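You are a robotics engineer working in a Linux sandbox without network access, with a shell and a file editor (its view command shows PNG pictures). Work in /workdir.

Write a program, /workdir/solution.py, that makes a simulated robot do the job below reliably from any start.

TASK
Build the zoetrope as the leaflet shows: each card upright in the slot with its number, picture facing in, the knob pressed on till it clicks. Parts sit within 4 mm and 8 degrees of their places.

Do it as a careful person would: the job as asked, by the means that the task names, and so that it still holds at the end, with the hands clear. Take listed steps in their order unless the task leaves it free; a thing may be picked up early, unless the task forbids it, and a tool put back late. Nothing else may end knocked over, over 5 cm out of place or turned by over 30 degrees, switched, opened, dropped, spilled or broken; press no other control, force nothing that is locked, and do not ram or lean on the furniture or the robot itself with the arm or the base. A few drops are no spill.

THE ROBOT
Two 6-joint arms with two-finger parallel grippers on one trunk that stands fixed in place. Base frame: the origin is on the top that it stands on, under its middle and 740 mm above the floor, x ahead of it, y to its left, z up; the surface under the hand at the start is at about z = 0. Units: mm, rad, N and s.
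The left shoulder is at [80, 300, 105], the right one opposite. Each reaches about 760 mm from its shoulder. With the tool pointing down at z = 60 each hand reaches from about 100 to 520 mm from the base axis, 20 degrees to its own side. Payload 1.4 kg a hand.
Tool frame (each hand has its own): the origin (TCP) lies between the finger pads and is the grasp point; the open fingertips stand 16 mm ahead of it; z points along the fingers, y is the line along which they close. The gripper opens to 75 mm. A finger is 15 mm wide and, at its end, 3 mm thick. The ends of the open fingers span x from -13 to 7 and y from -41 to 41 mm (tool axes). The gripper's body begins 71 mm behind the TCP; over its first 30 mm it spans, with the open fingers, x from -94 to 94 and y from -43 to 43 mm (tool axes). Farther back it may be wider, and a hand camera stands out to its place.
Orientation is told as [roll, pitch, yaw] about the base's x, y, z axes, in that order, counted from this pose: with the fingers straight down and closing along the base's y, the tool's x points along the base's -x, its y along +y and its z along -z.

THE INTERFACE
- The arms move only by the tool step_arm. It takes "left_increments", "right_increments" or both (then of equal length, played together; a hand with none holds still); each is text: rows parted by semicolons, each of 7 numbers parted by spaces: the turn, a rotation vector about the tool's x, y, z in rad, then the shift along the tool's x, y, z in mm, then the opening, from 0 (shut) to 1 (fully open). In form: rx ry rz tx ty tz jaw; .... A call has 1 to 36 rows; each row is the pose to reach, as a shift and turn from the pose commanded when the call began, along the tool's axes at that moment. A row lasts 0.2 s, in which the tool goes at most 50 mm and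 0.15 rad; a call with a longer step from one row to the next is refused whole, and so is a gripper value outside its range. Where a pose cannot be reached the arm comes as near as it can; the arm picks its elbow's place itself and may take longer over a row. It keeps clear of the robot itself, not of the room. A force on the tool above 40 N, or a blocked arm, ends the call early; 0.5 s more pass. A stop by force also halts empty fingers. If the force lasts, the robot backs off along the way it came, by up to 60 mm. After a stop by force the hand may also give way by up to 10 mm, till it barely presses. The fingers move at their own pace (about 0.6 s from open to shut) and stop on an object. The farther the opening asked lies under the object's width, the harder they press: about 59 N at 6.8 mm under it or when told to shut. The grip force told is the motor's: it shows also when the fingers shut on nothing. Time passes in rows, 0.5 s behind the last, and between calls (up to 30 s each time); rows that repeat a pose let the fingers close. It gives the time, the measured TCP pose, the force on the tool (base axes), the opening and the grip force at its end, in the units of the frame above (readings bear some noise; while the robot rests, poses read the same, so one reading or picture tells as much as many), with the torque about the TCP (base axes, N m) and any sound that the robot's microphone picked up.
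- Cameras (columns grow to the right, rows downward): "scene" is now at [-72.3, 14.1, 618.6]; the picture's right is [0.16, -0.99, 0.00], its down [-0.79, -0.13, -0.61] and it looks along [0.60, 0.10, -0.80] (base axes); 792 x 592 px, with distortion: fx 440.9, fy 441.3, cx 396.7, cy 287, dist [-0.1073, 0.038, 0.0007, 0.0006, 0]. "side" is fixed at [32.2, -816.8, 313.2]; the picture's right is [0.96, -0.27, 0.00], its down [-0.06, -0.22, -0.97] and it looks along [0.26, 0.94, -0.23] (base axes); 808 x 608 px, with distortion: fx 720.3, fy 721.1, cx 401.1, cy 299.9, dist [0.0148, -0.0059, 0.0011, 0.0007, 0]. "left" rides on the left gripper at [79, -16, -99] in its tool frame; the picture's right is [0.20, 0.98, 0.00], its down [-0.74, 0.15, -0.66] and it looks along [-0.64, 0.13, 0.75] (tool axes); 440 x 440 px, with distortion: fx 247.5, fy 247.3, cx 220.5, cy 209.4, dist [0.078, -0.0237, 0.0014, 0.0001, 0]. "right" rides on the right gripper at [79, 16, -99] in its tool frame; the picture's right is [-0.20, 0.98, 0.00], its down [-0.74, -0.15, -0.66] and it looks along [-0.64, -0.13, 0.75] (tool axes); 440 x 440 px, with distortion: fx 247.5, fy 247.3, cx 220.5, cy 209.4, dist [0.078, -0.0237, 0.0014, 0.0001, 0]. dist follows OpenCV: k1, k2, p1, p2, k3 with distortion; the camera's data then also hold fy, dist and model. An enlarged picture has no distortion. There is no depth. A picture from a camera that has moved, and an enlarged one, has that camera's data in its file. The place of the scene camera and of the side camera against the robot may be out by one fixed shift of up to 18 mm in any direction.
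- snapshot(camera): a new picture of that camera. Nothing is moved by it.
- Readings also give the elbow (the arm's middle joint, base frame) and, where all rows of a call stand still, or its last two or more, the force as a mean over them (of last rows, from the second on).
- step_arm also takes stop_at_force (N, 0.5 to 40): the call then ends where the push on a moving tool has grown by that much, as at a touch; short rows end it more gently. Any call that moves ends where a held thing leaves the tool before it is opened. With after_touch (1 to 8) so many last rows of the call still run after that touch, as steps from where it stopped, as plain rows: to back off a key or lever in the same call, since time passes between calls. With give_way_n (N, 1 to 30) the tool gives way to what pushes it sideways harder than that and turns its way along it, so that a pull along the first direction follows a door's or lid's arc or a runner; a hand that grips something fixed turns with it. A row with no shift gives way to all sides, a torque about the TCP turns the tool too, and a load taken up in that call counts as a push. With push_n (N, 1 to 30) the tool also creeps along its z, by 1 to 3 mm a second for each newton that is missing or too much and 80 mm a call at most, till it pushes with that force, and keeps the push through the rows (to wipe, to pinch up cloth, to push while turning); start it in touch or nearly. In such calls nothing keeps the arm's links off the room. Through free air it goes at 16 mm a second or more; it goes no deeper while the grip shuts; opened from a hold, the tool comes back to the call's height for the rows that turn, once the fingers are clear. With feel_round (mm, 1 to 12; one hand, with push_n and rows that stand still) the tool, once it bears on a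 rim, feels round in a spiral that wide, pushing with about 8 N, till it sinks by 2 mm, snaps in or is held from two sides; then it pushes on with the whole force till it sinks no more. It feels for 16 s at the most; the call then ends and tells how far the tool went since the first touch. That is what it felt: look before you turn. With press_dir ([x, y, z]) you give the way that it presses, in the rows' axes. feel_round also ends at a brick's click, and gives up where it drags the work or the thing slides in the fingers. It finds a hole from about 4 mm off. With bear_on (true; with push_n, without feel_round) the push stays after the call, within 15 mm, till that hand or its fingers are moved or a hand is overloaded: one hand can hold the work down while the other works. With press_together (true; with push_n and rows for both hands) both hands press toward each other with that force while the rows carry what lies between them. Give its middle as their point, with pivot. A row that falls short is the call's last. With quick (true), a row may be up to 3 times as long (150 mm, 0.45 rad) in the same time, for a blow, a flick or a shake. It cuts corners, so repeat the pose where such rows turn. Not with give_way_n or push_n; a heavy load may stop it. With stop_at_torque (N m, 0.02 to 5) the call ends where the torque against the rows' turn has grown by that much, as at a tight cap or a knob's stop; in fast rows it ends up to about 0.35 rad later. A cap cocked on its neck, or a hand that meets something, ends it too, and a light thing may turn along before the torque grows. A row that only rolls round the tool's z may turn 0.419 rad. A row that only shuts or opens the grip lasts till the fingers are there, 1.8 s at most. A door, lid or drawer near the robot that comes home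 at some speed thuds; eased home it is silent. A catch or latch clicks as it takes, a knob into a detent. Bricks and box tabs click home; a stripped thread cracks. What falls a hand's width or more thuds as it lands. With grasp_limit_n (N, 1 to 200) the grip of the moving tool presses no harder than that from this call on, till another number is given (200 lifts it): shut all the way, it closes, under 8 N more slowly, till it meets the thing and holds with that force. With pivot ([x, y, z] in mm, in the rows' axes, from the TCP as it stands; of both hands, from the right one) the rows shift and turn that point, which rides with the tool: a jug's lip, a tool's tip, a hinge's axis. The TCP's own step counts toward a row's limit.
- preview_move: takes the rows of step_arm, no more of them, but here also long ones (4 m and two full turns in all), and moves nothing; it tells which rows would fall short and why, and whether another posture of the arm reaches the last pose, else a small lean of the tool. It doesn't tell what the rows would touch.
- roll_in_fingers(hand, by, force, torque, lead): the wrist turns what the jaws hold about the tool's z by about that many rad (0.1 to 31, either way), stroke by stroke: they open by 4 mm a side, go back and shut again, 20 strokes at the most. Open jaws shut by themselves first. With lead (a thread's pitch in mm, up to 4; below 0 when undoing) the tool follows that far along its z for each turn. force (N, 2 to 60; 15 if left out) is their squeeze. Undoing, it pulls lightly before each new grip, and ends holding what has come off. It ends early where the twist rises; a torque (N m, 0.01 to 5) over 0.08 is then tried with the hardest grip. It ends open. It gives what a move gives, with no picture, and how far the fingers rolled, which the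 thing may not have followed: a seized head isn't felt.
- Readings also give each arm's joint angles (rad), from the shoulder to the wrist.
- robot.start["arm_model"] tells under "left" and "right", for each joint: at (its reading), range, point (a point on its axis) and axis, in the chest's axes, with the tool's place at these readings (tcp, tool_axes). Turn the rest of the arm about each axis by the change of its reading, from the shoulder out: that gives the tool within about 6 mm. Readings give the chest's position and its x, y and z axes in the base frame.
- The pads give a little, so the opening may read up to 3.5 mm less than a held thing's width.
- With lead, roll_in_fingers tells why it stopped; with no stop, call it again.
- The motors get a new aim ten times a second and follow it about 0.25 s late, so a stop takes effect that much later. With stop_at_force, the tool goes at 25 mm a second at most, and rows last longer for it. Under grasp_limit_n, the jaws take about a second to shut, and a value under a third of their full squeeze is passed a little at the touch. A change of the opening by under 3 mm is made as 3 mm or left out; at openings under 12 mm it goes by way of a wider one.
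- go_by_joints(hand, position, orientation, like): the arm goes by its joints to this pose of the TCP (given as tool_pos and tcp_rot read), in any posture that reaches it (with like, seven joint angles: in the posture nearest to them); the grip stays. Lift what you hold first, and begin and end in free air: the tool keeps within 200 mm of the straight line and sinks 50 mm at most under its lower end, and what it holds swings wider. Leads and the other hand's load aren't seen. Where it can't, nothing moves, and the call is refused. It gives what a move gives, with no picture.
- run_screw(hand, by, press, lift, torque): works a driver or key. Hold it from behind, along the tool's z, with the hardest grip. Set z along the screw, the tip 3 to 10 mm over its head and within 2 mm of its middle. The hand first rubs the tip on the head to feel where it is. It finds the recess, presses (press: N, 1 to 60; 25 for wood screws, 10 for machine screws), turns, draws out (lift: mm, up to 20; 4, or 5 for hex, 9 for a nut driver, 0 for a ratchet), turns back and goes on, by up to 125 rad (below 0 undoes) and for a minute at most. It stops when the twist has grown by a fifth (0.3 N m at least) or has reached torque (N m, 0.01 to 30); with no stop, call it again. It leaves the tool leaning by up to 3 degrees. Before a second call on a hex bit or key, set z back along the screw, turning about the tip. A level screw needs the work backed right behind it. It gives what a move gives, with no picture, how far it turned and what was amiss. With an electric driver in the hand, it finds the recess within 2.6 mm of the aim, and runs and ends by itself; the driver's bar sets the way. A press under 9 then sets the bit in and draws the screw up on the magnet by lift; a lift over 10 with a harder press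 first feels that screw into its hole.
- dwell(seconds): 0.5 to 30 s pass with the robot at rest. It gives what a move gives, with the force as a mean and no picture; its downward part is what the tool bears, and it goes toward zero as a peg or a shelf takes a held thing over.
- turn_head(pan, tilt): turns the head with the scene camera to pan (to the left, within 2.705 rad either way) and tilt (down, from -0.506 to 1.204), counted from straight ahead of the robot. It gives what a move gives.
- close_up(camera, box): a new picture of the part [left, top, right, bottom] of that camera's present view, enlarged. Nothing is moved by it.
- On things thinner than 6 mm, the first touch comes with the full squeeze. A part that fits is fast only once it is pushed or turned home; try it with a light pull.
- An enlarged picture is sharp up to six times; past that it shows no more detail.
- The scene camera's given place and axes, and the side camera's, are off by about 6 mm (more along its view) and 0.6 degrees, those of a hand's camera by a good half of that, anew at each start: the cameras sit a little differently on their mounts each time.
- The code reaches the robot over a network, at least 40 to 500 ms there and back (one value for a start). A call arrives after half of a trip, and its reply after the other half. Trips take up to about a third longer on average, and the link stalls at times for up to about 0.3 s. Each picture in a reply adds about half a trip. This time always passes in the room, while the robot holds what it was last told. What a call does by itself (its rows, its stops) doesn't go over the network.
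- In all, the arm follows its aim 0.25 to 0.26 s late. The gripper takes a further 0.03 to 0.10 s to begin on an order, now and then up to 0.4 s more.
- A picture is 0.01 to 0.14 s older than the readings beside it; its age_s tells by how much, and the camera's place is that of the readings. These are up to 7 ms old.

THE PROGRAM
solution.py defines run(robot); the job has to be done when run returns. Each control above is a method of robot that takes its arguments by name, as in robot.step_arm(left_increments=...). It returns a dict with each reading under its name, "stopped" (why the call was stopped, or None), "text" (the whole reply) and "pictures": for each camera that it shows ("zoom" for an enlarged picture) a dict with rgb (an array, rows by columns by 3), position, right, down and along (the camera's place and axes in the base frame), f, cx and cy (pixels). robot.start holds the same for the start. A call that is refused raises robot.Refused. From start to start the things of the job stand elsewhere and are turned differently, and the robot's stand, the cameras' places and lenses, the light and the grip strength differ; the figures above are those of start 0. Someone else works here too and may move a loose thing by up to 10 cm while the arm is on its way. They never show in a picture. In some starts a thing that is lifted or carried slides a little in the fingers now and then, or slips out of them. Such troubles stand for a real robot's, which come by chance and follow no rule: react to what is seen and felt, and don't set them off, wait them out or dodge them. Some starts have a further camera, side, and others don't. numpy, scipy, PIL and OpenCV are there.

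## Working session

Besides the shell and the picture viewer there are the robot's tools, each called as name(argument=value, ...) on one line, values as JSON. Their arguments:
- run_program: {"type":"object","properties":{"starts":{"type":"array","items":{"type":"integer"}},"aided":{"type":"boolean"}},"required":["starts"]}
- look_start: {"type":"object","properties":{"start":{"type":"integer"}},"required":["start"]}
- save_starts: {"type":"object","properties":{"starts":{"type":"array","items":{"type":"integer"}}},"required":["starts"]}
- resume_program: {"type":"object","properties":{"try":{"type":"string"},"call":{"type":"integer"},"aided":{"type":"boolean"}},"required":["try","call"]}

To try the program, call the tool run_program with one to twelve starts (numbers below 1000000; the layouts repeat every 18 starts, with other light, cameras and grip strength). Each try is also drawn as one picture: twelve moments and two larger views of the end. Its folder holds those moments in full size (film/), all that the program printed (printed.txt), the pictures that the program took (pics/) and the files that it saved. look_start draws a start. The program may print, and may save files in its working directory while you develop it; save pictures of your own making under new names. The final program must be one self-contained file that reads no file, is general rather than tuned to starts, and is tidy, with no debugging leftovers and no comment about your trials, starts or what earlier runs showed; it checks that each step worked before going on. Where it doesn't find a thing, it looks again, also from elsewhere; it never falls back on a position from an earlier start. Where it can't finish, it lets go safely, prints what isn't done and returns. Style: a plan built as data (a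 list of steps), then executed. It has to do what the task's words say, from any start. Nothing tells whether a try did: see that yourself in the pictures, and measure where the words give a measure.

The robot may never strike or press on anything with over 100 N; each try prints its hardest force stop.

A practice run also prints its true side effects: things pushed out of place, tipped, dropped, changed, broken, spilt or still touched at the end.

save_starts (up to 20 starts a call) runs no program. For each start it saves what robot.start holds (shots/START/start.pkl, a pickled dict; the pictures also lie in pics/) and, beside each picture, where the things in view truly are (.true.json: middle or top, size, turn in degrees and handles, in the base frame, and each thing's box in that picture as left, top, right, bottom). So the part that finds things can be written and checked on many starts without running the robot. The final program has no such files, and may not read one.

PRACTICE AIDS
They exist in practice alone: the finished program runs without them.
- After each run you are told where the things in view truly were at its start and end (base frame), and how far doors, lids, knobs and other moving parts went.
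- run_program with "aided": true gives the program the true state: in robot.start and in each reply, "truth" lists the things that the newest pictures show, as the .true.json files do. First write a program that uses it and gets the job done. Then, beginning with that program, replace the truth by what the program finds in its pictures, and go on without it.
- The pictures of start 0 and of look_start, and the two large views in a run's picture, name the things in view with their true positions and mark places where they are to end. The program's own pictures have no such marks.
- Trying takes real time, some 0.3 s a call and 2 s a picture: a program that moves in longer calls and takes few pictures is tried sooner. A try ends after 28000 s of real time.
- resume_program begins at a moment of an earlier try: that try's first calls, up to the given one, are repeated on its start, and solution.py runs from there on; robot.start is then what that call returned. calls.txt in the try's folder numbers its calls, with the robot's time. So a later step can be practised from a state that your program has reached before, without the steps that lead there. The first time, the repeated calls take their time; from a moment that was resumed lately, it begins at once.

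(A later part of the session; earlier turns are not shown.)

```bash
cd /workdir && ls && wc -l src/* && cat build.sh && ls runs | tail -20
```

```text
bak
build.sh
devlog.py
e1.py
e2.py
e3.py
e4.py
e5.py
ed.py
fall.py
final.py
ins.py
lg.sh
lint.py
mont.py
off.py
ov.py
ov2.py
pic.sh
pics
runs
seg.sh
shots
solution.py
src
start0
t1.py
t10.py
t11.py
t12.py
t13.py
t14.py
t15.py
t16.py
t17.py
t18.py
t19.py
t2.py
t20.py
t3.py
t4.py
t40.py
t41.py
t42.py
t5.py
t50.py
t51.py
t6.py
t7.py
t8.py
t9.py
v
x1.py
x2.py
x3.py
x4.py
x5.py
x6.py
xlib.py
   147 src/a_kin.py
   243 src/b_view.py
   107 src/c_fit.py
   242 src/d_kit.py
   113 src/e_belief.py
   239 src/f_rig.py
   139 src/g_eyes.py
   309 src/g_find.py
   263 src/h_plan.py
   588 src/i_job.py
  2390 total
#!/bin/bash
# usage: build.sh [python line appended]
cd /workdir; cat src/a_kin.py src/b_view.py src/c_fit.py src/d_kit.py src/e_belief.py src/f_rig.py src/g_eyes.py src/g_find.py src/h_plan.py src/i_job.py > final.py
if [ "$1" = final ]; then cp final.py solution.py; else (cat final.py devlog.py; echo "$1") > solution.py; fi
python3 -c "exec(open('final.py').read())"
python3 lint.py
016_start28
016_start30
016_start31
017_start0
017_start1
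017_start10
017_start3
018_start41
018_start43
018_start44
018_start45
019_start5
020_start41
020_start43
020_start44
020_start45
021_start0
021_start10
021_start13
021_start6
```

```bash
cd /workdir && cat src/a_kin.py src/d_kit.py src/f_rig.py
```

```text
import math
from contextlib import suppress
from dataclasses import dataclass, replace
from functools import cached_property, lru_cache
from itertools import chain, product

import numpy as np
import cv2
from scipy.spatial import ConvexHull, cKDTree
from scipy.spatial.transform import Rotation

EX, EY, EZ = np.eye(3)
DOWN = np.diag([-1.0, 1.0, -1.0])


# ---------------------------------------------------------------- geometry

def rot(v):
    return cv2.Rodrigues(np.asarray(v, float))[0]


def rotvec(R):
    return Rotation.from_matrix(R).as_rotvec()


def frame(R=None, p=(0, 0, 0)):
    T = np.eye(4)
    if R is not None:
        T[:3, :3] = R
    T[:3, 3] = p
    return T


def inv(T):
    return frame(T[:3, :3].T, -T[:3, :3].T @ T[:3, 3])


def apply(T, X):
    return np.asarray(X, float) @ T[:3, :3].T + T[:3, 3]


def norm(v):
    return float(np.linalg.norm(v))


def unit(v):
    return np.asarray(v, float) / max(norm(v), 1e-12)


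def wrap(a, period=2 * math.pi):
    return (a + period / 2) % period - period / 2


def pointing(a, b):
    """A frame at a whose z points to b."""
    z = unit(np.subtract(b, a))
    x = unit(np.cross(EY if abs(z[1]) < 0.9 else EX, z))
    return frame(np.array([x, np.cross(z, x), z]).T, a)


def spun(angle):
    return frame(rot(EZ * angle))


def raised(T, height):
    return frame(None, EZ * height) @ T


def blend(A, B, share):
    step = inv(A) @ B
    return A @ frame(rot(rotvec(step[:3, :3]) * share), step[:3, 3] * share)


def bearing(v):
    return math.atan2(v[1], v[0])


def tilt(T):
    return math.acos(max(-1.0, min(1.0, T[2, 2])))


def tool_axes(heading, lean):
    """Fingers down, closing across the heading, then leaned to point along it."""
    return rot(EZ * heading) @ rot(-EY * lean) @ DOWN


# ---------------------------------------------------------------- arm kinematics

FOOT = {"left": np.array([60.0, 300.0, 105.0]), "right": np.array([60.0, -300.0, 105.0])}
SHOULDER, UPPER, FORE, FORE_BEND, WRIST = 20.0, 264.0, math.hypot(245, 60), math.atan2(60, 245), 74.0
WRIST_TO_TCP = np.array([44.0, 0.0, 166.25])
Q_LOW = np.array([-2.58, -1.535, 0.035, -1.535, -1.535, -2.059])
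Q_HIGH = np.array([2.58, 2.059, 3.054, 1.535, 1.535, 2.059])
STIFFNESS = np.array([80, 80, 80, 10, 10, 10]) * 1000.0     # N mm a radian
LATENESS = np.array([0, 0, 0, 0.47, 0.47, 0.47])            # rows by which the wrist trails the rest


def joints_of(side, reading):
    s = 1 if side == "left" else -1
    q = reading[side + "_joint angles"]
    return np.array([-s * q[0], q[1], q[3], q[4], s * (q[5] - math.pi / 2), s * q[6]])


def links(side, q):
    """Shoulder, elbow, the two wrist points, and the tool's frame."""
    turn = rot(EZ * q[0])
    fore = q[1] + q[2] - FORE_BEND
    shoulder = FOOT[side] + turn[:, 0] * SHOULDER
    elbow = shoulder + turn @ [UPPER * math.sin(q[1]), 0, UPPER * math.cos(q[1])]
    wrist = elbow + turn @ [FORE * math.sin(fore), 0, FORE * math.cos(fore)]
    pitched = turn @ rot(EY * (q[1] + q[2] + q[3] - math.pi))
    cross = wrist - pitched[:, 2] * WRIST
    R = pitched @ rot(EX * q[4]) @ rot(EZ * q[5]) @ DOWN
    return shoulder, elbow, wrist, cross, frame(R, cross + R @ WRIST_TO_TCP)


def forward(side, q):
    return links(side, q)[4]


def inverse(side, T):
    """Joint angles for a tool frame (limits not checked), or None beyond the arm's length."""
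    R = T[:3, :3]
    w = T[:3, 3] - R @ WRIST_TO_TCP - FOOT[side]
    turn = math.atan2(w[1], w[0])
    M = rot(-EZ * turn) @ R @ DOWN
    pitch, swing, roll = math.atan2(M[0, 2], M[2, 2]), -math.asin(max(-1, min(1, M[1, 2]))), math.atan2(M[1, 0], M[1, 1])
    r = math.hypot(w[0], w[1]) - SHOULDER + WRIST * math.sin(pitch)
    z = w[2] + WRIST * math.cos(pitch)
    c = (r * r + z * z - UPPER ** 2 - FORE ** 2) / (2 * UPPER * FORE)
    if abs(c) >= 1:
        return None
    bend = math.acos(c)
    q1 = math.atan2(r, z) - math.atan2(FORE * math.sin(bend), UPPER + FORE * c)
    q2 = bend + FORE_BEND
    return np.array([turn, q1, q2, wrap(pitch + math.pi - q1 - q2), swing, roll])


def give(side, q, point, force):
    """How far beyond q the joints have to aim for a point of the tool to push with a force."""
    here = apply(forward(side, q), point)
    return np.array([(apply(forward(side, q + 1e-4 * axis), point) - here) @ force for axis in np.eye(6)]) / 1e-4 / STIFFNESS


def pose_of(side, reading):
    R = Rotation.from_euler("xyz", reading[side + "_tcp_rot"]).as_matrix() @ DOWN
    return frame(R, reading[side + "_tool_pos"])


# ---------------------------------------------------------------- the kit (mm; each part's origin is the middle of its foot)

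BOARD_HALF, BOARD_THICK = np.array([160.0, 400.0]), 10.0
SPINDLE_TIP = 140.2
SLOT_ANGLE, SLOT_RADIUS, SLOT_FLOOR, DISC_TOP, NUMBER_RADIUS = math.pi / 6, 68.1, 3.2, 13.4, 55.0
CARD_THICK, CARD_WIDTH, CARD_HEIGHT = 3.0, 32.0, 62.0
NUMBERS = range(1, 13)
CARDS = [f"card {n}" for n in NUMBERS]
STACK = ["collar", "disc", "sleeve", "ring", "washer", "knob"]

# Outlines of the digits 0 to 9, as (x, y) pairs of letters on a grid from a to z.
DIGITS = (
    "lziyfveqejfeibkaoarctevivputtwpz lvovqrqipgnelekfjkjs",
    "pzkzeverkukeeeeavavepe",
    "iyfwesjslunvpupropfgedeavavekelguovquvtxqz",
    "lzhxesislvnvpupqopkpklpkqiqgoemekfihehfcibpatcvfvjrnuquusyoz",
    "oznydjdfofoasasfwfwjtjtz osojij",
    "fzeljllmomqkqhpfnekfihehfdiblaqbudvgvktpqrmrkqkvuvuz",
    "lzixfuepejfgiclaoarbudvgvkunrqnqjpjsmvouqtuurypz lmomqkqgofmejhjk",
    "vzezevqvjhianapkvv",
    "lzhyfverhnekegeehboasbvevksnuqvutwry llolqkqgoelejgjj mvovptpqnplpkrku",
    "ozlzhxfveseohkmjqkpgnelejgfggckanarcufvjvqtvsx mvouqsponmkojqku",
)


def numeral(n, height):
    """Closed outlines of a number around the origin, with the ink on their left."""
    text = str(n)
    return [((np.array(list(loop.encode())).reshape(-1, 2) - 109.5) / 25 + (0.77 * (k - (len(text) - 1) / 2), 0)) * height
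            for k, digit in enumerate(text) for loop in DIGITS[int(digit)].split()]


def inked(loops, xy):
    """How much of each point (x, y) closed outlines cover, 0 to 1."""
    sheet = np.zeros((800, 800), np.uint8)
    cv2.fillPoly(sheet, [np.round(loop * 5 + 400).astype(np.int32) for loop in loops], 255)
    return sample(cv2.GaussianBlur(sheet, (0, 0), 2.5), xy * 5 + 400) / np.float32(255)


def slot_frame(n):
    """Where card n stands in the disc. A card's picture faces along its -x."""
    return spun(math.pi / 2 - SLOT_ANGLE * (n - 1)) @ frame(None, (SLOT_RADIUS, 0, SLOT_FLOOR))


SLOTS = {name: slot_frame(n) for name, n in zip(CARDS, NUMBERS)}


def dial():
    return [loop + slot_frame(n)[:2, 0] * NUMBER_RADIUS for n in NUMBERS for loop in numeral(n, 11 if n < 10 else 9)]


def bored(shape, r, z, up=1):
    shape.rim(r, z, (0, up), (-1, 0), (ANY, NONE, ANY))
    return shape


def bush_shape(cue, r, height, bore, creases=(0, 3)):
    shape = Shape(1.0)
    shape.turned([(r - 0.6, 0), (r, 0.6), (r, height - 0.6), (r - 0.6, height)], cue, creases)
    return bored(bored(shape, bore, 0, -1), bore, height)


def knob_shape():
    shape = Shape(1.0)
    shape.turned([(6.95, 0), (6.95, 12.15)], DARK, skip=(1,))
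    shape.turned([(11.55, 12.15), (12.5, 20.9), (8.96, 25)], ANY)
    return shape


def stand_shape():
    shape = Shape(2.5)
    shape.turned([(54.8, 0), (54.8, 6.6), (53.85, 8), (10.9, 16.2)], DARK, skip=(3,))
    shape.turned([(11.3, 16.2), (11.3, 22)], ANY, skip=(0, 1))
    shape.turned([(3, z) for z in np.linspace(22, 122, 11)], ANY, skip=range(11))
    shape.pitch = 1.0
    shape.turned([(3, 122), (3, 137.1), (1.1, SPINDLE_TIP)], ANY, skip=(0,))
    return shape


def band(shape, inner, outer, low, high, pieces):
    half = math.tan(math.pi / pieces)
    piece = np.array([(r, s * r * half, z) for r in (inner, outer) for s in (-1, 1) for z in (low, high)])
    shape.solids += [Solid(apply(spun(2 * math.pi * k / pieces), piece)) for k in range(pieces)]


def ring_shape():
    shape = Shape(2.5)
    shape.rim(77.35, 0, (0, -1), (1, 0), (RED, RED, NONE))
    shape.rim(77.35, 9, (1, 0), (0, 1), (RED, RED, NONE))
    shape.rim(63.9, 9, (0, 1), (-1, 0), (RED, NONE, NONE))
    shape.turned([(12.75, 5.4), (12.75, 23.2), (11.95, 24)], RED, creases=(2,), skip=(0,))
    band(shape, 64, 76.6, 0, 9, 18)
    for k in range(3):
        turn = rot(EZ * math.radians(30 + 120 * k))
        shape.solids.append(Solid(block((12, 64), (-2.87, 2.87), (5.4, 8.75)) @ turn.T))
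        for s in (-1, 1):
            shape.line((16, 2.87 * s, 8.75), (58, 2.87 * s, 8.75), EZ, EY * s, (RED, NONE, NONE), turn)
    X = np.array([circle(r, 7.5, 360) for r in range(24, 54, 3)])
    spoke = block((0, 70), (-3.2, 3.2), (0,))[[0, 1, 3, 2]]
    shape.pattern = X, 1 - inked([apply(spun(math.radians(a)), spoke)[:, :2] for a in (30, 150, 270)], X[..., :2])
    return bored(shape, 3.2, 24)


def disc_shape():
    shape = Shape(3.0)
    shape.turned([(77.4, 0), (77.4, 4)], RED)
    shape.turned([(13.95, SLOT_FLOOR), (13.95, 33), (12.95, 34)], ANY, creases=(2,), skip=(0,))
    band(shape, 46, 74, SLOT_FLOOR, DISC_TOP, 12)
    for k in range(12):
        for x, y, face in ((74, 18, EX), (46, 11, -EX), (64.85, 14, (1, 0, 0.6)), (71.5, 14, (-1, 0, 0.6))):
            shape.line((x, -y, DISC_TOP), (x, y, DISC_TOP), EZ, face, (RED, NONE, RED), rot(EZ * k * SLOT_ANGLE))
    for loop in dial():
        shape.printed(np.insert(loop[::-1], 2, DISC_TOP + 0.2, axis=1), EZ, RED)
    X = np.array([circle(r, DISC_TOP, 360) for r in range(48, 63)])
    shape.pattern = X, inked(dial(), X[..., :2])
    return bored(shape, 3.2, 34)


def card_number(n, s):
    """The outlines of the number on a card's front (s = -1) or back (s = 1), and the height of their middle."""
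    return (numeral(n, 13.4), 52.5) if s < 0 else (numeral(n, 17.2 if n < 10 else 15.2), 48.6)


def card_shape(n=None):
    shape, water = Shape(2.5), 20.8
    for s, cue in ((-1, DARK), (1, WHITE)) if n else ():
        loops, z = card_number(n, s)
        for loop in loops:
            shape.printed(np.insert(loop * (s, 1) + (0, z), 0, 1.5 * s, axis=1), EX * s, cue)
    shape.pitch = 1.5
    for s, cues in ((-1, (ANY, SLATE, WHITE)), (1, (SLATE, SLATE, NONE))):
        shape.line((1.5 * s, -16, CARD_HEIGHT), (1.5 * s, 16, CARD_HEIGHT), EX * s, EZ, cues)
        shape.line((1.5 * s, -16, 0), (1.5 * s, 16, 0), EX * s, -EZ, (ANY, ANY, NONE))
        for t in (-1, 1):
            shape.line((1.5 * s, 16 * t, water), (1.5 * s, 16 * t, CARD_HEIGHT), EX * s, EY * t, cues)
            shape.line((1.5 * s, 16 * t, 0), (1.5 * s, 16 * t, water), EX * s, EY * t, (ANY, ANY, NONE))
        shape.painted((-1.5, 12 * s - 3.5, water), (-1.5, 12 * s + 3.5, water), -EX, DARK)
    shape.pitch = 0.6
    for t, s in product((-1, 1), repeat=2):
        z = CARD_HEIGHT * (s > 0)
        shape.line((-0.9, 16 * t, z), (0.9, 16 * t, z), EY * t, EZ * s, (SLATE, SLATE, NONE))
    shape.solids.append(Solid(block((-1.5, 1.5), (-16, 16), (0, CARD_HEIGHT))))
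    return shape


def board_shape():
    """The board that the kit lies on; its origin is the middle of its top."""
    shape = Shape(4.0)
    for k in range(4):
        x, y = BOARD_HALF[::-1] if k % 2 else BOARD_HALF
        shape.line((x, -y, 0), (x, y, 0), EZ, EX, (BUFF, NONE, NONE), rot(EZ * k * math.pi / 2))
        shape.line((x, -y, -BOARD_THICK), (x, y, -BOARD_THICK), EX, -EZ, (BUFF, NONE, NONE), rot(EZ * k * math.pi / 2))
    shape.solids.append(Solid(block(*np.outer(BOARD_HALF, (-1, 1)), (-BOARD_THICK, 0))))
    return shape


def plain_shape(*lumps):
    shape = Shape(1.0)
    shape.solids = [Solid(corners) for corners in lumps]
    return shape


# Bounds on a colour, as logarithms against the table's: brightness, red over green, green over blue.
BOARD_TONE = np.array([0.13, 0.07, 0.2])
BLACKISH = ((-9, -0.75), (-0.22, 0.24), (-0.3, 0.45))
REDDISH = ((-9, 0), (0.62, 9), (-0.3, 0.6))
GOLDEN = ((-1.5, 9), (-0.12, 0.48), (0.42, 9))
BROWNISH = ((-9, -0.5), (0.2, 0.8), (0.02, 0.65))
WHITISH = ((-0.3, 9), (-0.15, 0.15), (-0.15, 0.16))
BLUISH = ((-2.2, 0.1), (-9, -0.17), (-0.6, 0.3))


@dataclass(frozen=True)
class Part:
    shape: Shape
    colour: tuple
    patch: float            # width of its coloured patch, seen from above
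    width: float            # across the grip
    grip: float             # height of the grip over the foot
    height: float
    seat: float = 0.0       # height of the foot over the stand's, once built in
    reversible: bool = False
    recess: float = 0.0     # height of the bore's mouth over the foot
    weight: float = 0.1
    period: float = 2 * math.pi


PARTS = {
    "stand": Part(stand_shape(), BLACKISH, 100, 6, 0, SPINDLE_TIP),
    "collar": Part(bush_shape(GOLD, 11.85, 12, 3.5), GOLDEN, 22, 23.8, 9, 12, seat=26, reversible=True, weight=0.3),
    "disc": Part(disc_shape(), REDDISH, 140, 28, 22, 34, seat=38, weight=1.5),
    "sleeve": Part(bush_shape(DARK, 8.92, 32.8, 3.2), BLACKISH, 22, 18, 19, 32.8, seat=72, reversible=True),
    "ring": Part(ring_shape(), REDDISH, 150, 25.6, 19.5, 24, seat=98.5, recess=5.4, weight=0.6, period=2 * math.pi / 3),
    "washer": Part(bush_shape(ANY, 9.92, 7.8, 3.3, (1, 2)), WHITISH, 18, 20, 5.5, 7.8, seat=122.5, reversible=True),
    "knob": Part(knob_shape(), BROWNISH, 24, 25, 19.5, 25, seat=130.5),
    **{name: Part(card_shape(n), BLUISH, 22, CARD_THICK, 51, CARD_HEIGHT) for name, n in zip(CARDS, NUMBERS)},
}
BOARD, ANY_CARD = board_shape(), card_shape()
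HOLDER = plain_shape(block((-6, 6), (-13, 0, 13), (0, 10)))
PEG = plain_shape(rod((0, 0, 0), (0, 0, 9), 2.5))
PEG_PLACES = ((-110, 175, 0), (-110, 110, 0), (-125, 45, 0), (100, 350, 0))
LEAFLET = plain_shape([(175 + 0.56 * z + x, y, z - 10) for x in (0, 4) for y in range(-230, 231, 20) for z in range(0, 281, 20)])
ARM_BASE = plain_shape(block((-45, 0, 45), (-100, -50, 0, 50, 100), (0, 8)), rod((0, 0, 0), (0, 0, 135), 50, 7))
MAST = plain_shape(rod((0, 0, 0), (0, 0, 15), 55), rod((0, 0, 0), (-75, 0, 450), 30, 20))


# ---------------------------------------------------------------- the hands (tool frame)

SIDES = {"left": 1, "right": -1}
CAMERAS = ("scene", *SIDES)
FULL_OPENING = 75.0
PAD, FINGERTIP = np.array([-0.5, 0.0, 11.5]), block((-6.7, 5.4), [0], [17.2])
LINKS = [plain_shape(rod((0, 0, -30), (0, 0, length + 30), r, 9)) for length, r in ((UPPER, 42), (FORE, 55), (WRIST, 42))]


def other(side):
    return "left" if side == "right" else "right"


@lru_cache(maxsize=200)
def hand_shape(width):
    shape = plain_shape(block((-105, -50, 5), (-43, 0, 43), (-95, -62)), rod((-44, 0, -95), (-44, 0, -190), 33, 3))
    levels = ((17.2, -6.7, 2.8), (-10, -30.4, 7.7), (-35, -54, 18.1), (-62, -97, 35))
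    for s in (-1, 1):
        def at(x, y, z):
            return np.array([x, s * (width / 2 + y), z])
        cues = (DARK, DARK, NONE)
        shape.line(at(4.43, -0.2, 16.68), at(-5.71, -0.2, 16.68), -s * EY, EZ, cues)
        shape.line(at(-6.71, -0.2, 16.68), at(-39.2, 1.18, -20), -s * EY, (-1, 0, 1), cues)
        shape.line(at(5.43, 3.2, 15), at(5.43, 7.65, -9.8), EX, (0, s, 0.2), cues)
        shape.line(at(5.43, 7.65, -9.8), at(5.43, 18.1, -35), EX, (0, s, 0.5), cues)
        shape.line(at(5.43, -0.2, 15), at(5.43, 1.18, -20), EX, -s * EY, cues)
        for pair in zip(levels, levels[1:]):
            shape.solids.append(Solid([at(x, y, z) for z, back, thick in pair for x in (back, 5.43) for y in (0.6 - 0.04 * z, thick)]))
    return shape


def camera_shape(side):
    y = -17 * SIDES[side]
    return plain_shape(block((72, 104), (y - 13, y + 13), (-131, -99)), rod((87, y, -125), (-17, 0, -135), 8, 5))


# ---------------------------------------------------------------- moving

NOTHING = np.zeros((0, 3))
PARKED = {side: frame(tool_axes(1.35 * s, 0.6), (120, 560 * s, 260)) for side, s in SIDES.items()}


class Trouble(Exception):
    """Something did not go as it should."""


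def joint_margin(q):
    return -1.0 if q is None else float(min((q - Q_LOW).min(), (Q_HIGH - q).min()))


def stride(A, B):
    """The length of a move in mm, a turn counting by its arc at 330 mm."""
    step = inv(A) @ B
    return max(norm(step[:3, 3]), 330 * norm(rotvec(step[:3, :3])))


def paced(side, path, pace):
    """A joint path cut into rows of at most `pace` mm, with a gentle start and end."""
    poses = [forward(side, q) for q in path]
    way = np.cumsum([0] + [stride(A, B) / pace + 1e-6 for A, B in zip(poses, poses[1:])])
    speeds = np.ones(math.ceil(way[-1]) + 1)
    speeds[[0, -1]] = 0.5
    return np.array([np.interp(np.cumsum(speeds) / speeds.sum() * way[-1], way, joint) for joint in np.transpose(path)]).T


def drawn_back(side, q, level, back):
    """A posture like q, with the hand at least at a height and nearer to the shoulder."""
    T = forward(side, q)
    T = raised(T, max(0, level - T[2, 3]))
    for pull in range(back, 400, 30):
        new = inverse(side, frame(None, -pull * rot(EZ * q[0])[:, 0]) @ T)
        if new is not None:
            return np.clip(new, Q_LOW + 0.03, Q_HIGH - 0.03)
    return q


def points_of(bodies):
    return np.vstack([NOTHING] + [apply(T, shape.cloud) for T, shape in bodies])


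def gap(bodies, cloud, least=40.0):
    for T, shape in bodies:
        X = cloud - apply(T, shape.middle)
        X = apply(inv(T), cloud[dots(X, X) < (shape.radius + max(least, 0)) ** 2])
        if len(X):
            least = min(least, *(solid.distance(X).min() for solid in shape.solids))
    return least


class Arm:
    """One arm's last orders and readings, and what its joints lag by."""

    def __init__(self, side):
        self.side, self.camera, self.held = side, camera_shape(side), None
        self.aim, self.in_step, self.jaw, self.width = None, False, FULL_OPENING, FULL_OPENING
        self.sag, self.friction = np.zeros(6), np.array([1.5, 3.5, 3.5, 9, 7, 8]) / 1000

    def row(self, T):
        step = inv(self.aim) @ T
        return " ".join(f"{v:.5f}" for v in (*rotvec(step[:3, :3]), *step[:3, 3], self.jaw / FULL_OPENING))


class Rig:
    """The robot's arms and cameras, tied to the belief."""

    def __init__(self, robot):
        self.robot, self.belief, self.lenses, self.heard = robot, Belief(), {}, ""
        self.arms = {side: Arm(side) for side in SIDES}
        self.at = self.belief.at
        for camera in CAMERAS:
            picture = robot.start["pictures"].get(camera) or robot.snapshot(camera=camera)["pictures"][camera]
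            self.lenses[camera] = (*lens_of(picture), np.array(picture["rgb"].shape[1::-1]))
            if camera in SIDES:
                pose = pose_of(camera, robot.start)
                self.belief.put_arm(camera, inverse(camera, pose), inv(pose) @ camera_frame(picture))
                self.arms[camera].aim = pose
            else:
                self.belief.put("mast", None, frame(), doubt_of(0, 9))
                self.belief.put("head", "mast", camera_frame(picture))
                self.belief.put("scene camera", "head", frame(), doubt_of(0.012, (5, 5, 8)))
        self.read(robot.start)

    def read(self, reply):
        self.reply = reply
        self.heard += str(reply.get("heard", ""))
        for side, arm in self.arms.items():
            q = inverse(side, pose_of(side, reply))
            self.belief.moved(side, joints_of(side, reply) if q is None else q)
            arm.width = reply[side + "_width"]

    def holder(self, name):
        return next((side for side, arm in self.arms.items() if arm.held == name), None)

    def empty_hands(self):
        return [side for side, arm in self.arms.items() if not arm.held]

    # Room

    def arm_bodies(self, side, q=None, width=None):
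        """Hand, camera, wrist, forearm, upper arm and base, as (frame, shape)."""
        belief, arm = self.belief, self.arms[side]
        *points, T = links(side, (belief.joints[side] if q is None else q) + belief.offsets[side])
        foot = belief.place[side + " foot"] @ frame(None, -FOOT[side])
        hand = foot @ T @ belief.place[side + " wrist"] @ belief.place[side]
        limbs = [(foot @ pointing(a, b), shape) for a, b, shape in zip(points, points[1:], LINKS)]
        fingers = hand_shape(round(arm.width if width is None else width, 1))
        return [(hand, fingers), (hand, arm.camera), *limbs[::-1], (frame(None, FOOT[side] * (1, 1, 0)), ARM_BASE)]

    def things(self, but=()):
        return [(self.at(name), shape) for name, shape in self.belief.shape.items() if name not in but]

    def obstacles(self, but=()):
        return points_of(self.things(but))

    def floor(self, X, margin=0.0):
        if "board" not in self.belief.shape:
            return np.zeros(np.shape(X)[:-1])
        board = self.at("board")
        over = (np.abs(apply(inv(board), X)[..., :2]) < BOARD_HALF + margin).all(-1)
        return board[2, 3] - BOARD_THICK * ~over

    def headroom(self, bodies, margin=1.5):
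        X = points_of(bodies)
        return float((X[:, 2] - self.floor(X, margin)).min())

    def own_room(self, side, q, width):
        """How much nearer the robot would let a hand come to its own body."""
        shoulder, elbow, wrist, cross, T = links(side, q)
        own = np.vstack([MAST.cloud, ARM_BASE.cloud + FOOT[side] * (1, 1, 0), rod(shoulder, elbow, 30, 12)])
        hand = [(T, hand_shape(round(width, 1))), (T, self.arms[side].camera), (pointing(wrist, cross), LINKS[2])]
        across = gap(hand, ARM_BASE.cloud + FOOT[other(side)] * (1, 1, 0), 100) - 55
        return min(gap(hand, own, 60) - 18, across, gap([(pointing(elbow, wrist), LINKS[1])], MAST.cloud, 85) - 40)

    def room(self, side, q, cloud, width, shy_of=NOTHING):
        """The clearance of an arm and its load in a posture; it keeps twice as far from the points that it is shy of."""
        bodies, held = self.arm_bodies(side, q, width)[:4], self.arms[side].held
        if held:
            bodies.append((bodies[0][0] @ self.belief.place[held], self.belief.shape[held]))
        return min(gap(bodies, cloud), gap(bodies, shy_of, 80) / 2, self.headroom(bodies), 2 * self.own_room(side, q, width))

    # Moving

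    def take_aim(self, side, rise=0.0):
        """Orders a pose outright, since rows count from the last order, which is unknown at first and after a stop."""
        q = self.belief.joints[side]
        T = forward(side, drawn_back(side, q, forward(side, q)[2, 3] + rise, 0))
        angles = Rotation.from_matrix(T[:3, :3] @ DOWN).as_euler("xyz")
        self.read(self.robot.go_by_joints(hand=side, position=T[:3, 3].tolist(), orientation=angles.tolist()))
        self.arms[side].aim, self.arms[side].in_step = T, True

    def drive(self, side, path, pace=34.0, jaw=None, free=True, rest=None, press=0.0, start=None):
        """Follows a joint path, making up for the joints' friction, lateness and load; at its end it may press down (N)."""
        arm, way, poses = self.arms[side], np.zeros(6), []
        arm.jaw = arm.jaw if jaw is None or arm.held else jaw
        start = self.belief.joints[side] if start is None else start
        rows = paced(side, [start, *path], pace)
        rest = (3 if pace > 10 else 1) if rest is None else rest
        rows = np.vstack([start, rows] + [rows[-1]] * (rest + 1))
        weight = PARTS[arm.held].weight if arm.held else 0.0
        for before, q, after in zip(rows, rows[1:], rows[2:]):
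            way = np.clip(way + (q - before) / 0.0008, -1, 1)
            load = give(side, q, PAD, EZ * (weight - press * (q == before).all()))
            aim = q + arm.sag + arm.friction * way + LATENESS * (after - before) / 2 + load
            poses.append(forward(side, np.clip(aim, Q_LOW, Q_HIGH)))
        self.send(side, poses)
        if free and self.reply[side + "_ft_force"][2] < 6:
            miss = np.clip(rows[-1] - self.belief.joints[side], -0.008, 0.008) * (np.abs(way) == 1)
            arm.sag += 0.3 * miss
            arm.friction = np.clip(arm.friction + 0.12 * miss * way, 0, 0.03)

    def send(self, side, poses, **options):
        arm, rows = self.arms[side], []
        for A, B in zip([arm.aim, *poses], poses):
            n = math.ceil(stride(A, B) / 48 + 1e-6)
            rows += [blend(A, B, (k + 1) / n) for k in range(n)]
        while rows:
            call, rows = rows[:36], rows[36:]
            self.read(self.robot.step_arm(**{side + "_increments": "; ".join(map(arm.row, call))}, **options))
            arm.aim = call[-1]
            if self.reply["stopped"] or "out of reach" in self.reply["text"]:
                arm.aim, arm.in_step = pose_of(side, self.reply), False
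                raise Trouble(f"the {side} arm stopped: {self.reply['stopped'] or 'out of reach'}")

    def grip(self, side, jaw, **options):
        arm = self.arms[side]
        arm.jaw = jaw
        self.send(side, [arm.aim] * 2, **options)

    def line(self, side, *goals, **options):
        """Takes the hand along straight lines through true poses."""
        poses, path = (self.at(side), *goals), []
        for A, B in zip(poses, poses[1:]):
            n = math.ceil(stride(A, B) / 8 + 0.01)
            path += [self.belief.joints_for(side, blend(A, B, (k + 1) / n)) for k in range(n)]
        if min(map(joint_margin, path)) < -0.05:
            raise Trouble(f"the {side} arm can't reach")
        self.drive(side, path, **options)

    def route(self, side, goal, jaw):
        """The shortest of some joint paths, rising ever higher, that keeps clear of everything."""
        start, arm = self.belief.joints[side], self.arms[side]
        about = (self.obstacles([arm.held]), arm.width if jaw is None or arm.held else jaw, points_of(self.arm_bodies(other(side))))
        ends = [(forward(side, q)[:3, 3], self.room(side, q, *about)) for q in (start, goal)]

        def clear(q, margin):
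            p = forward(side, q)[:3, 3]
            return self.room(side, q, *about) > min(margin, *(room - 3 + margin * math.dist(p, end) / 200 for end, room in ends))

        top = max(end[2] for end, _ in ends)
        detours = sorted(product((0, 40, 90, 150, 220), (0, 70, 150)), key=sum)
        for margin, (rise, back) in product((25, 12), [(-1000, 0), *detours, *product((-60, -130), (0, -60))]):
            stops = [start, drawn_back(side, start, top + rise, back), drawn_back(side, goal, top + rise, back), goal]
            path = [q for a, b in zip(stops, stops[1:]) for q in np.linspace(a, b, math.ceil(norm(b - a) / 0.05) + 1)[1:]]
            if all(clear(q, margin) for q in path[2::4] + path):
                return path + [goal]
        return None

    def travel(self, side, T, jaw=None, **options):
        goal = self.belief.joints_for(side, T)
        if joint_margin(goal) < -0.1:
            raise Trouble(f"the {side} arm can't reach")
        goal = np.clip(goal, Q_LOW + 0.02, Q_HIGH - 0.02)
        path = self.route(side, goal, jaw)
        if not path and T is not PARKED[side]:
            self.park(other(side))
            path = self.route(side, goal, jaw)
        if not path:
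            raise Trouble(f"the {side} arm has no clear way")
        self.drive(side, path, jaw=jaw, **options)

    def park(self, side, **options):
        if stride(PARKED[side], self.at(side)) > 40:
            self.travel(side, PARKED[side], **options)
```

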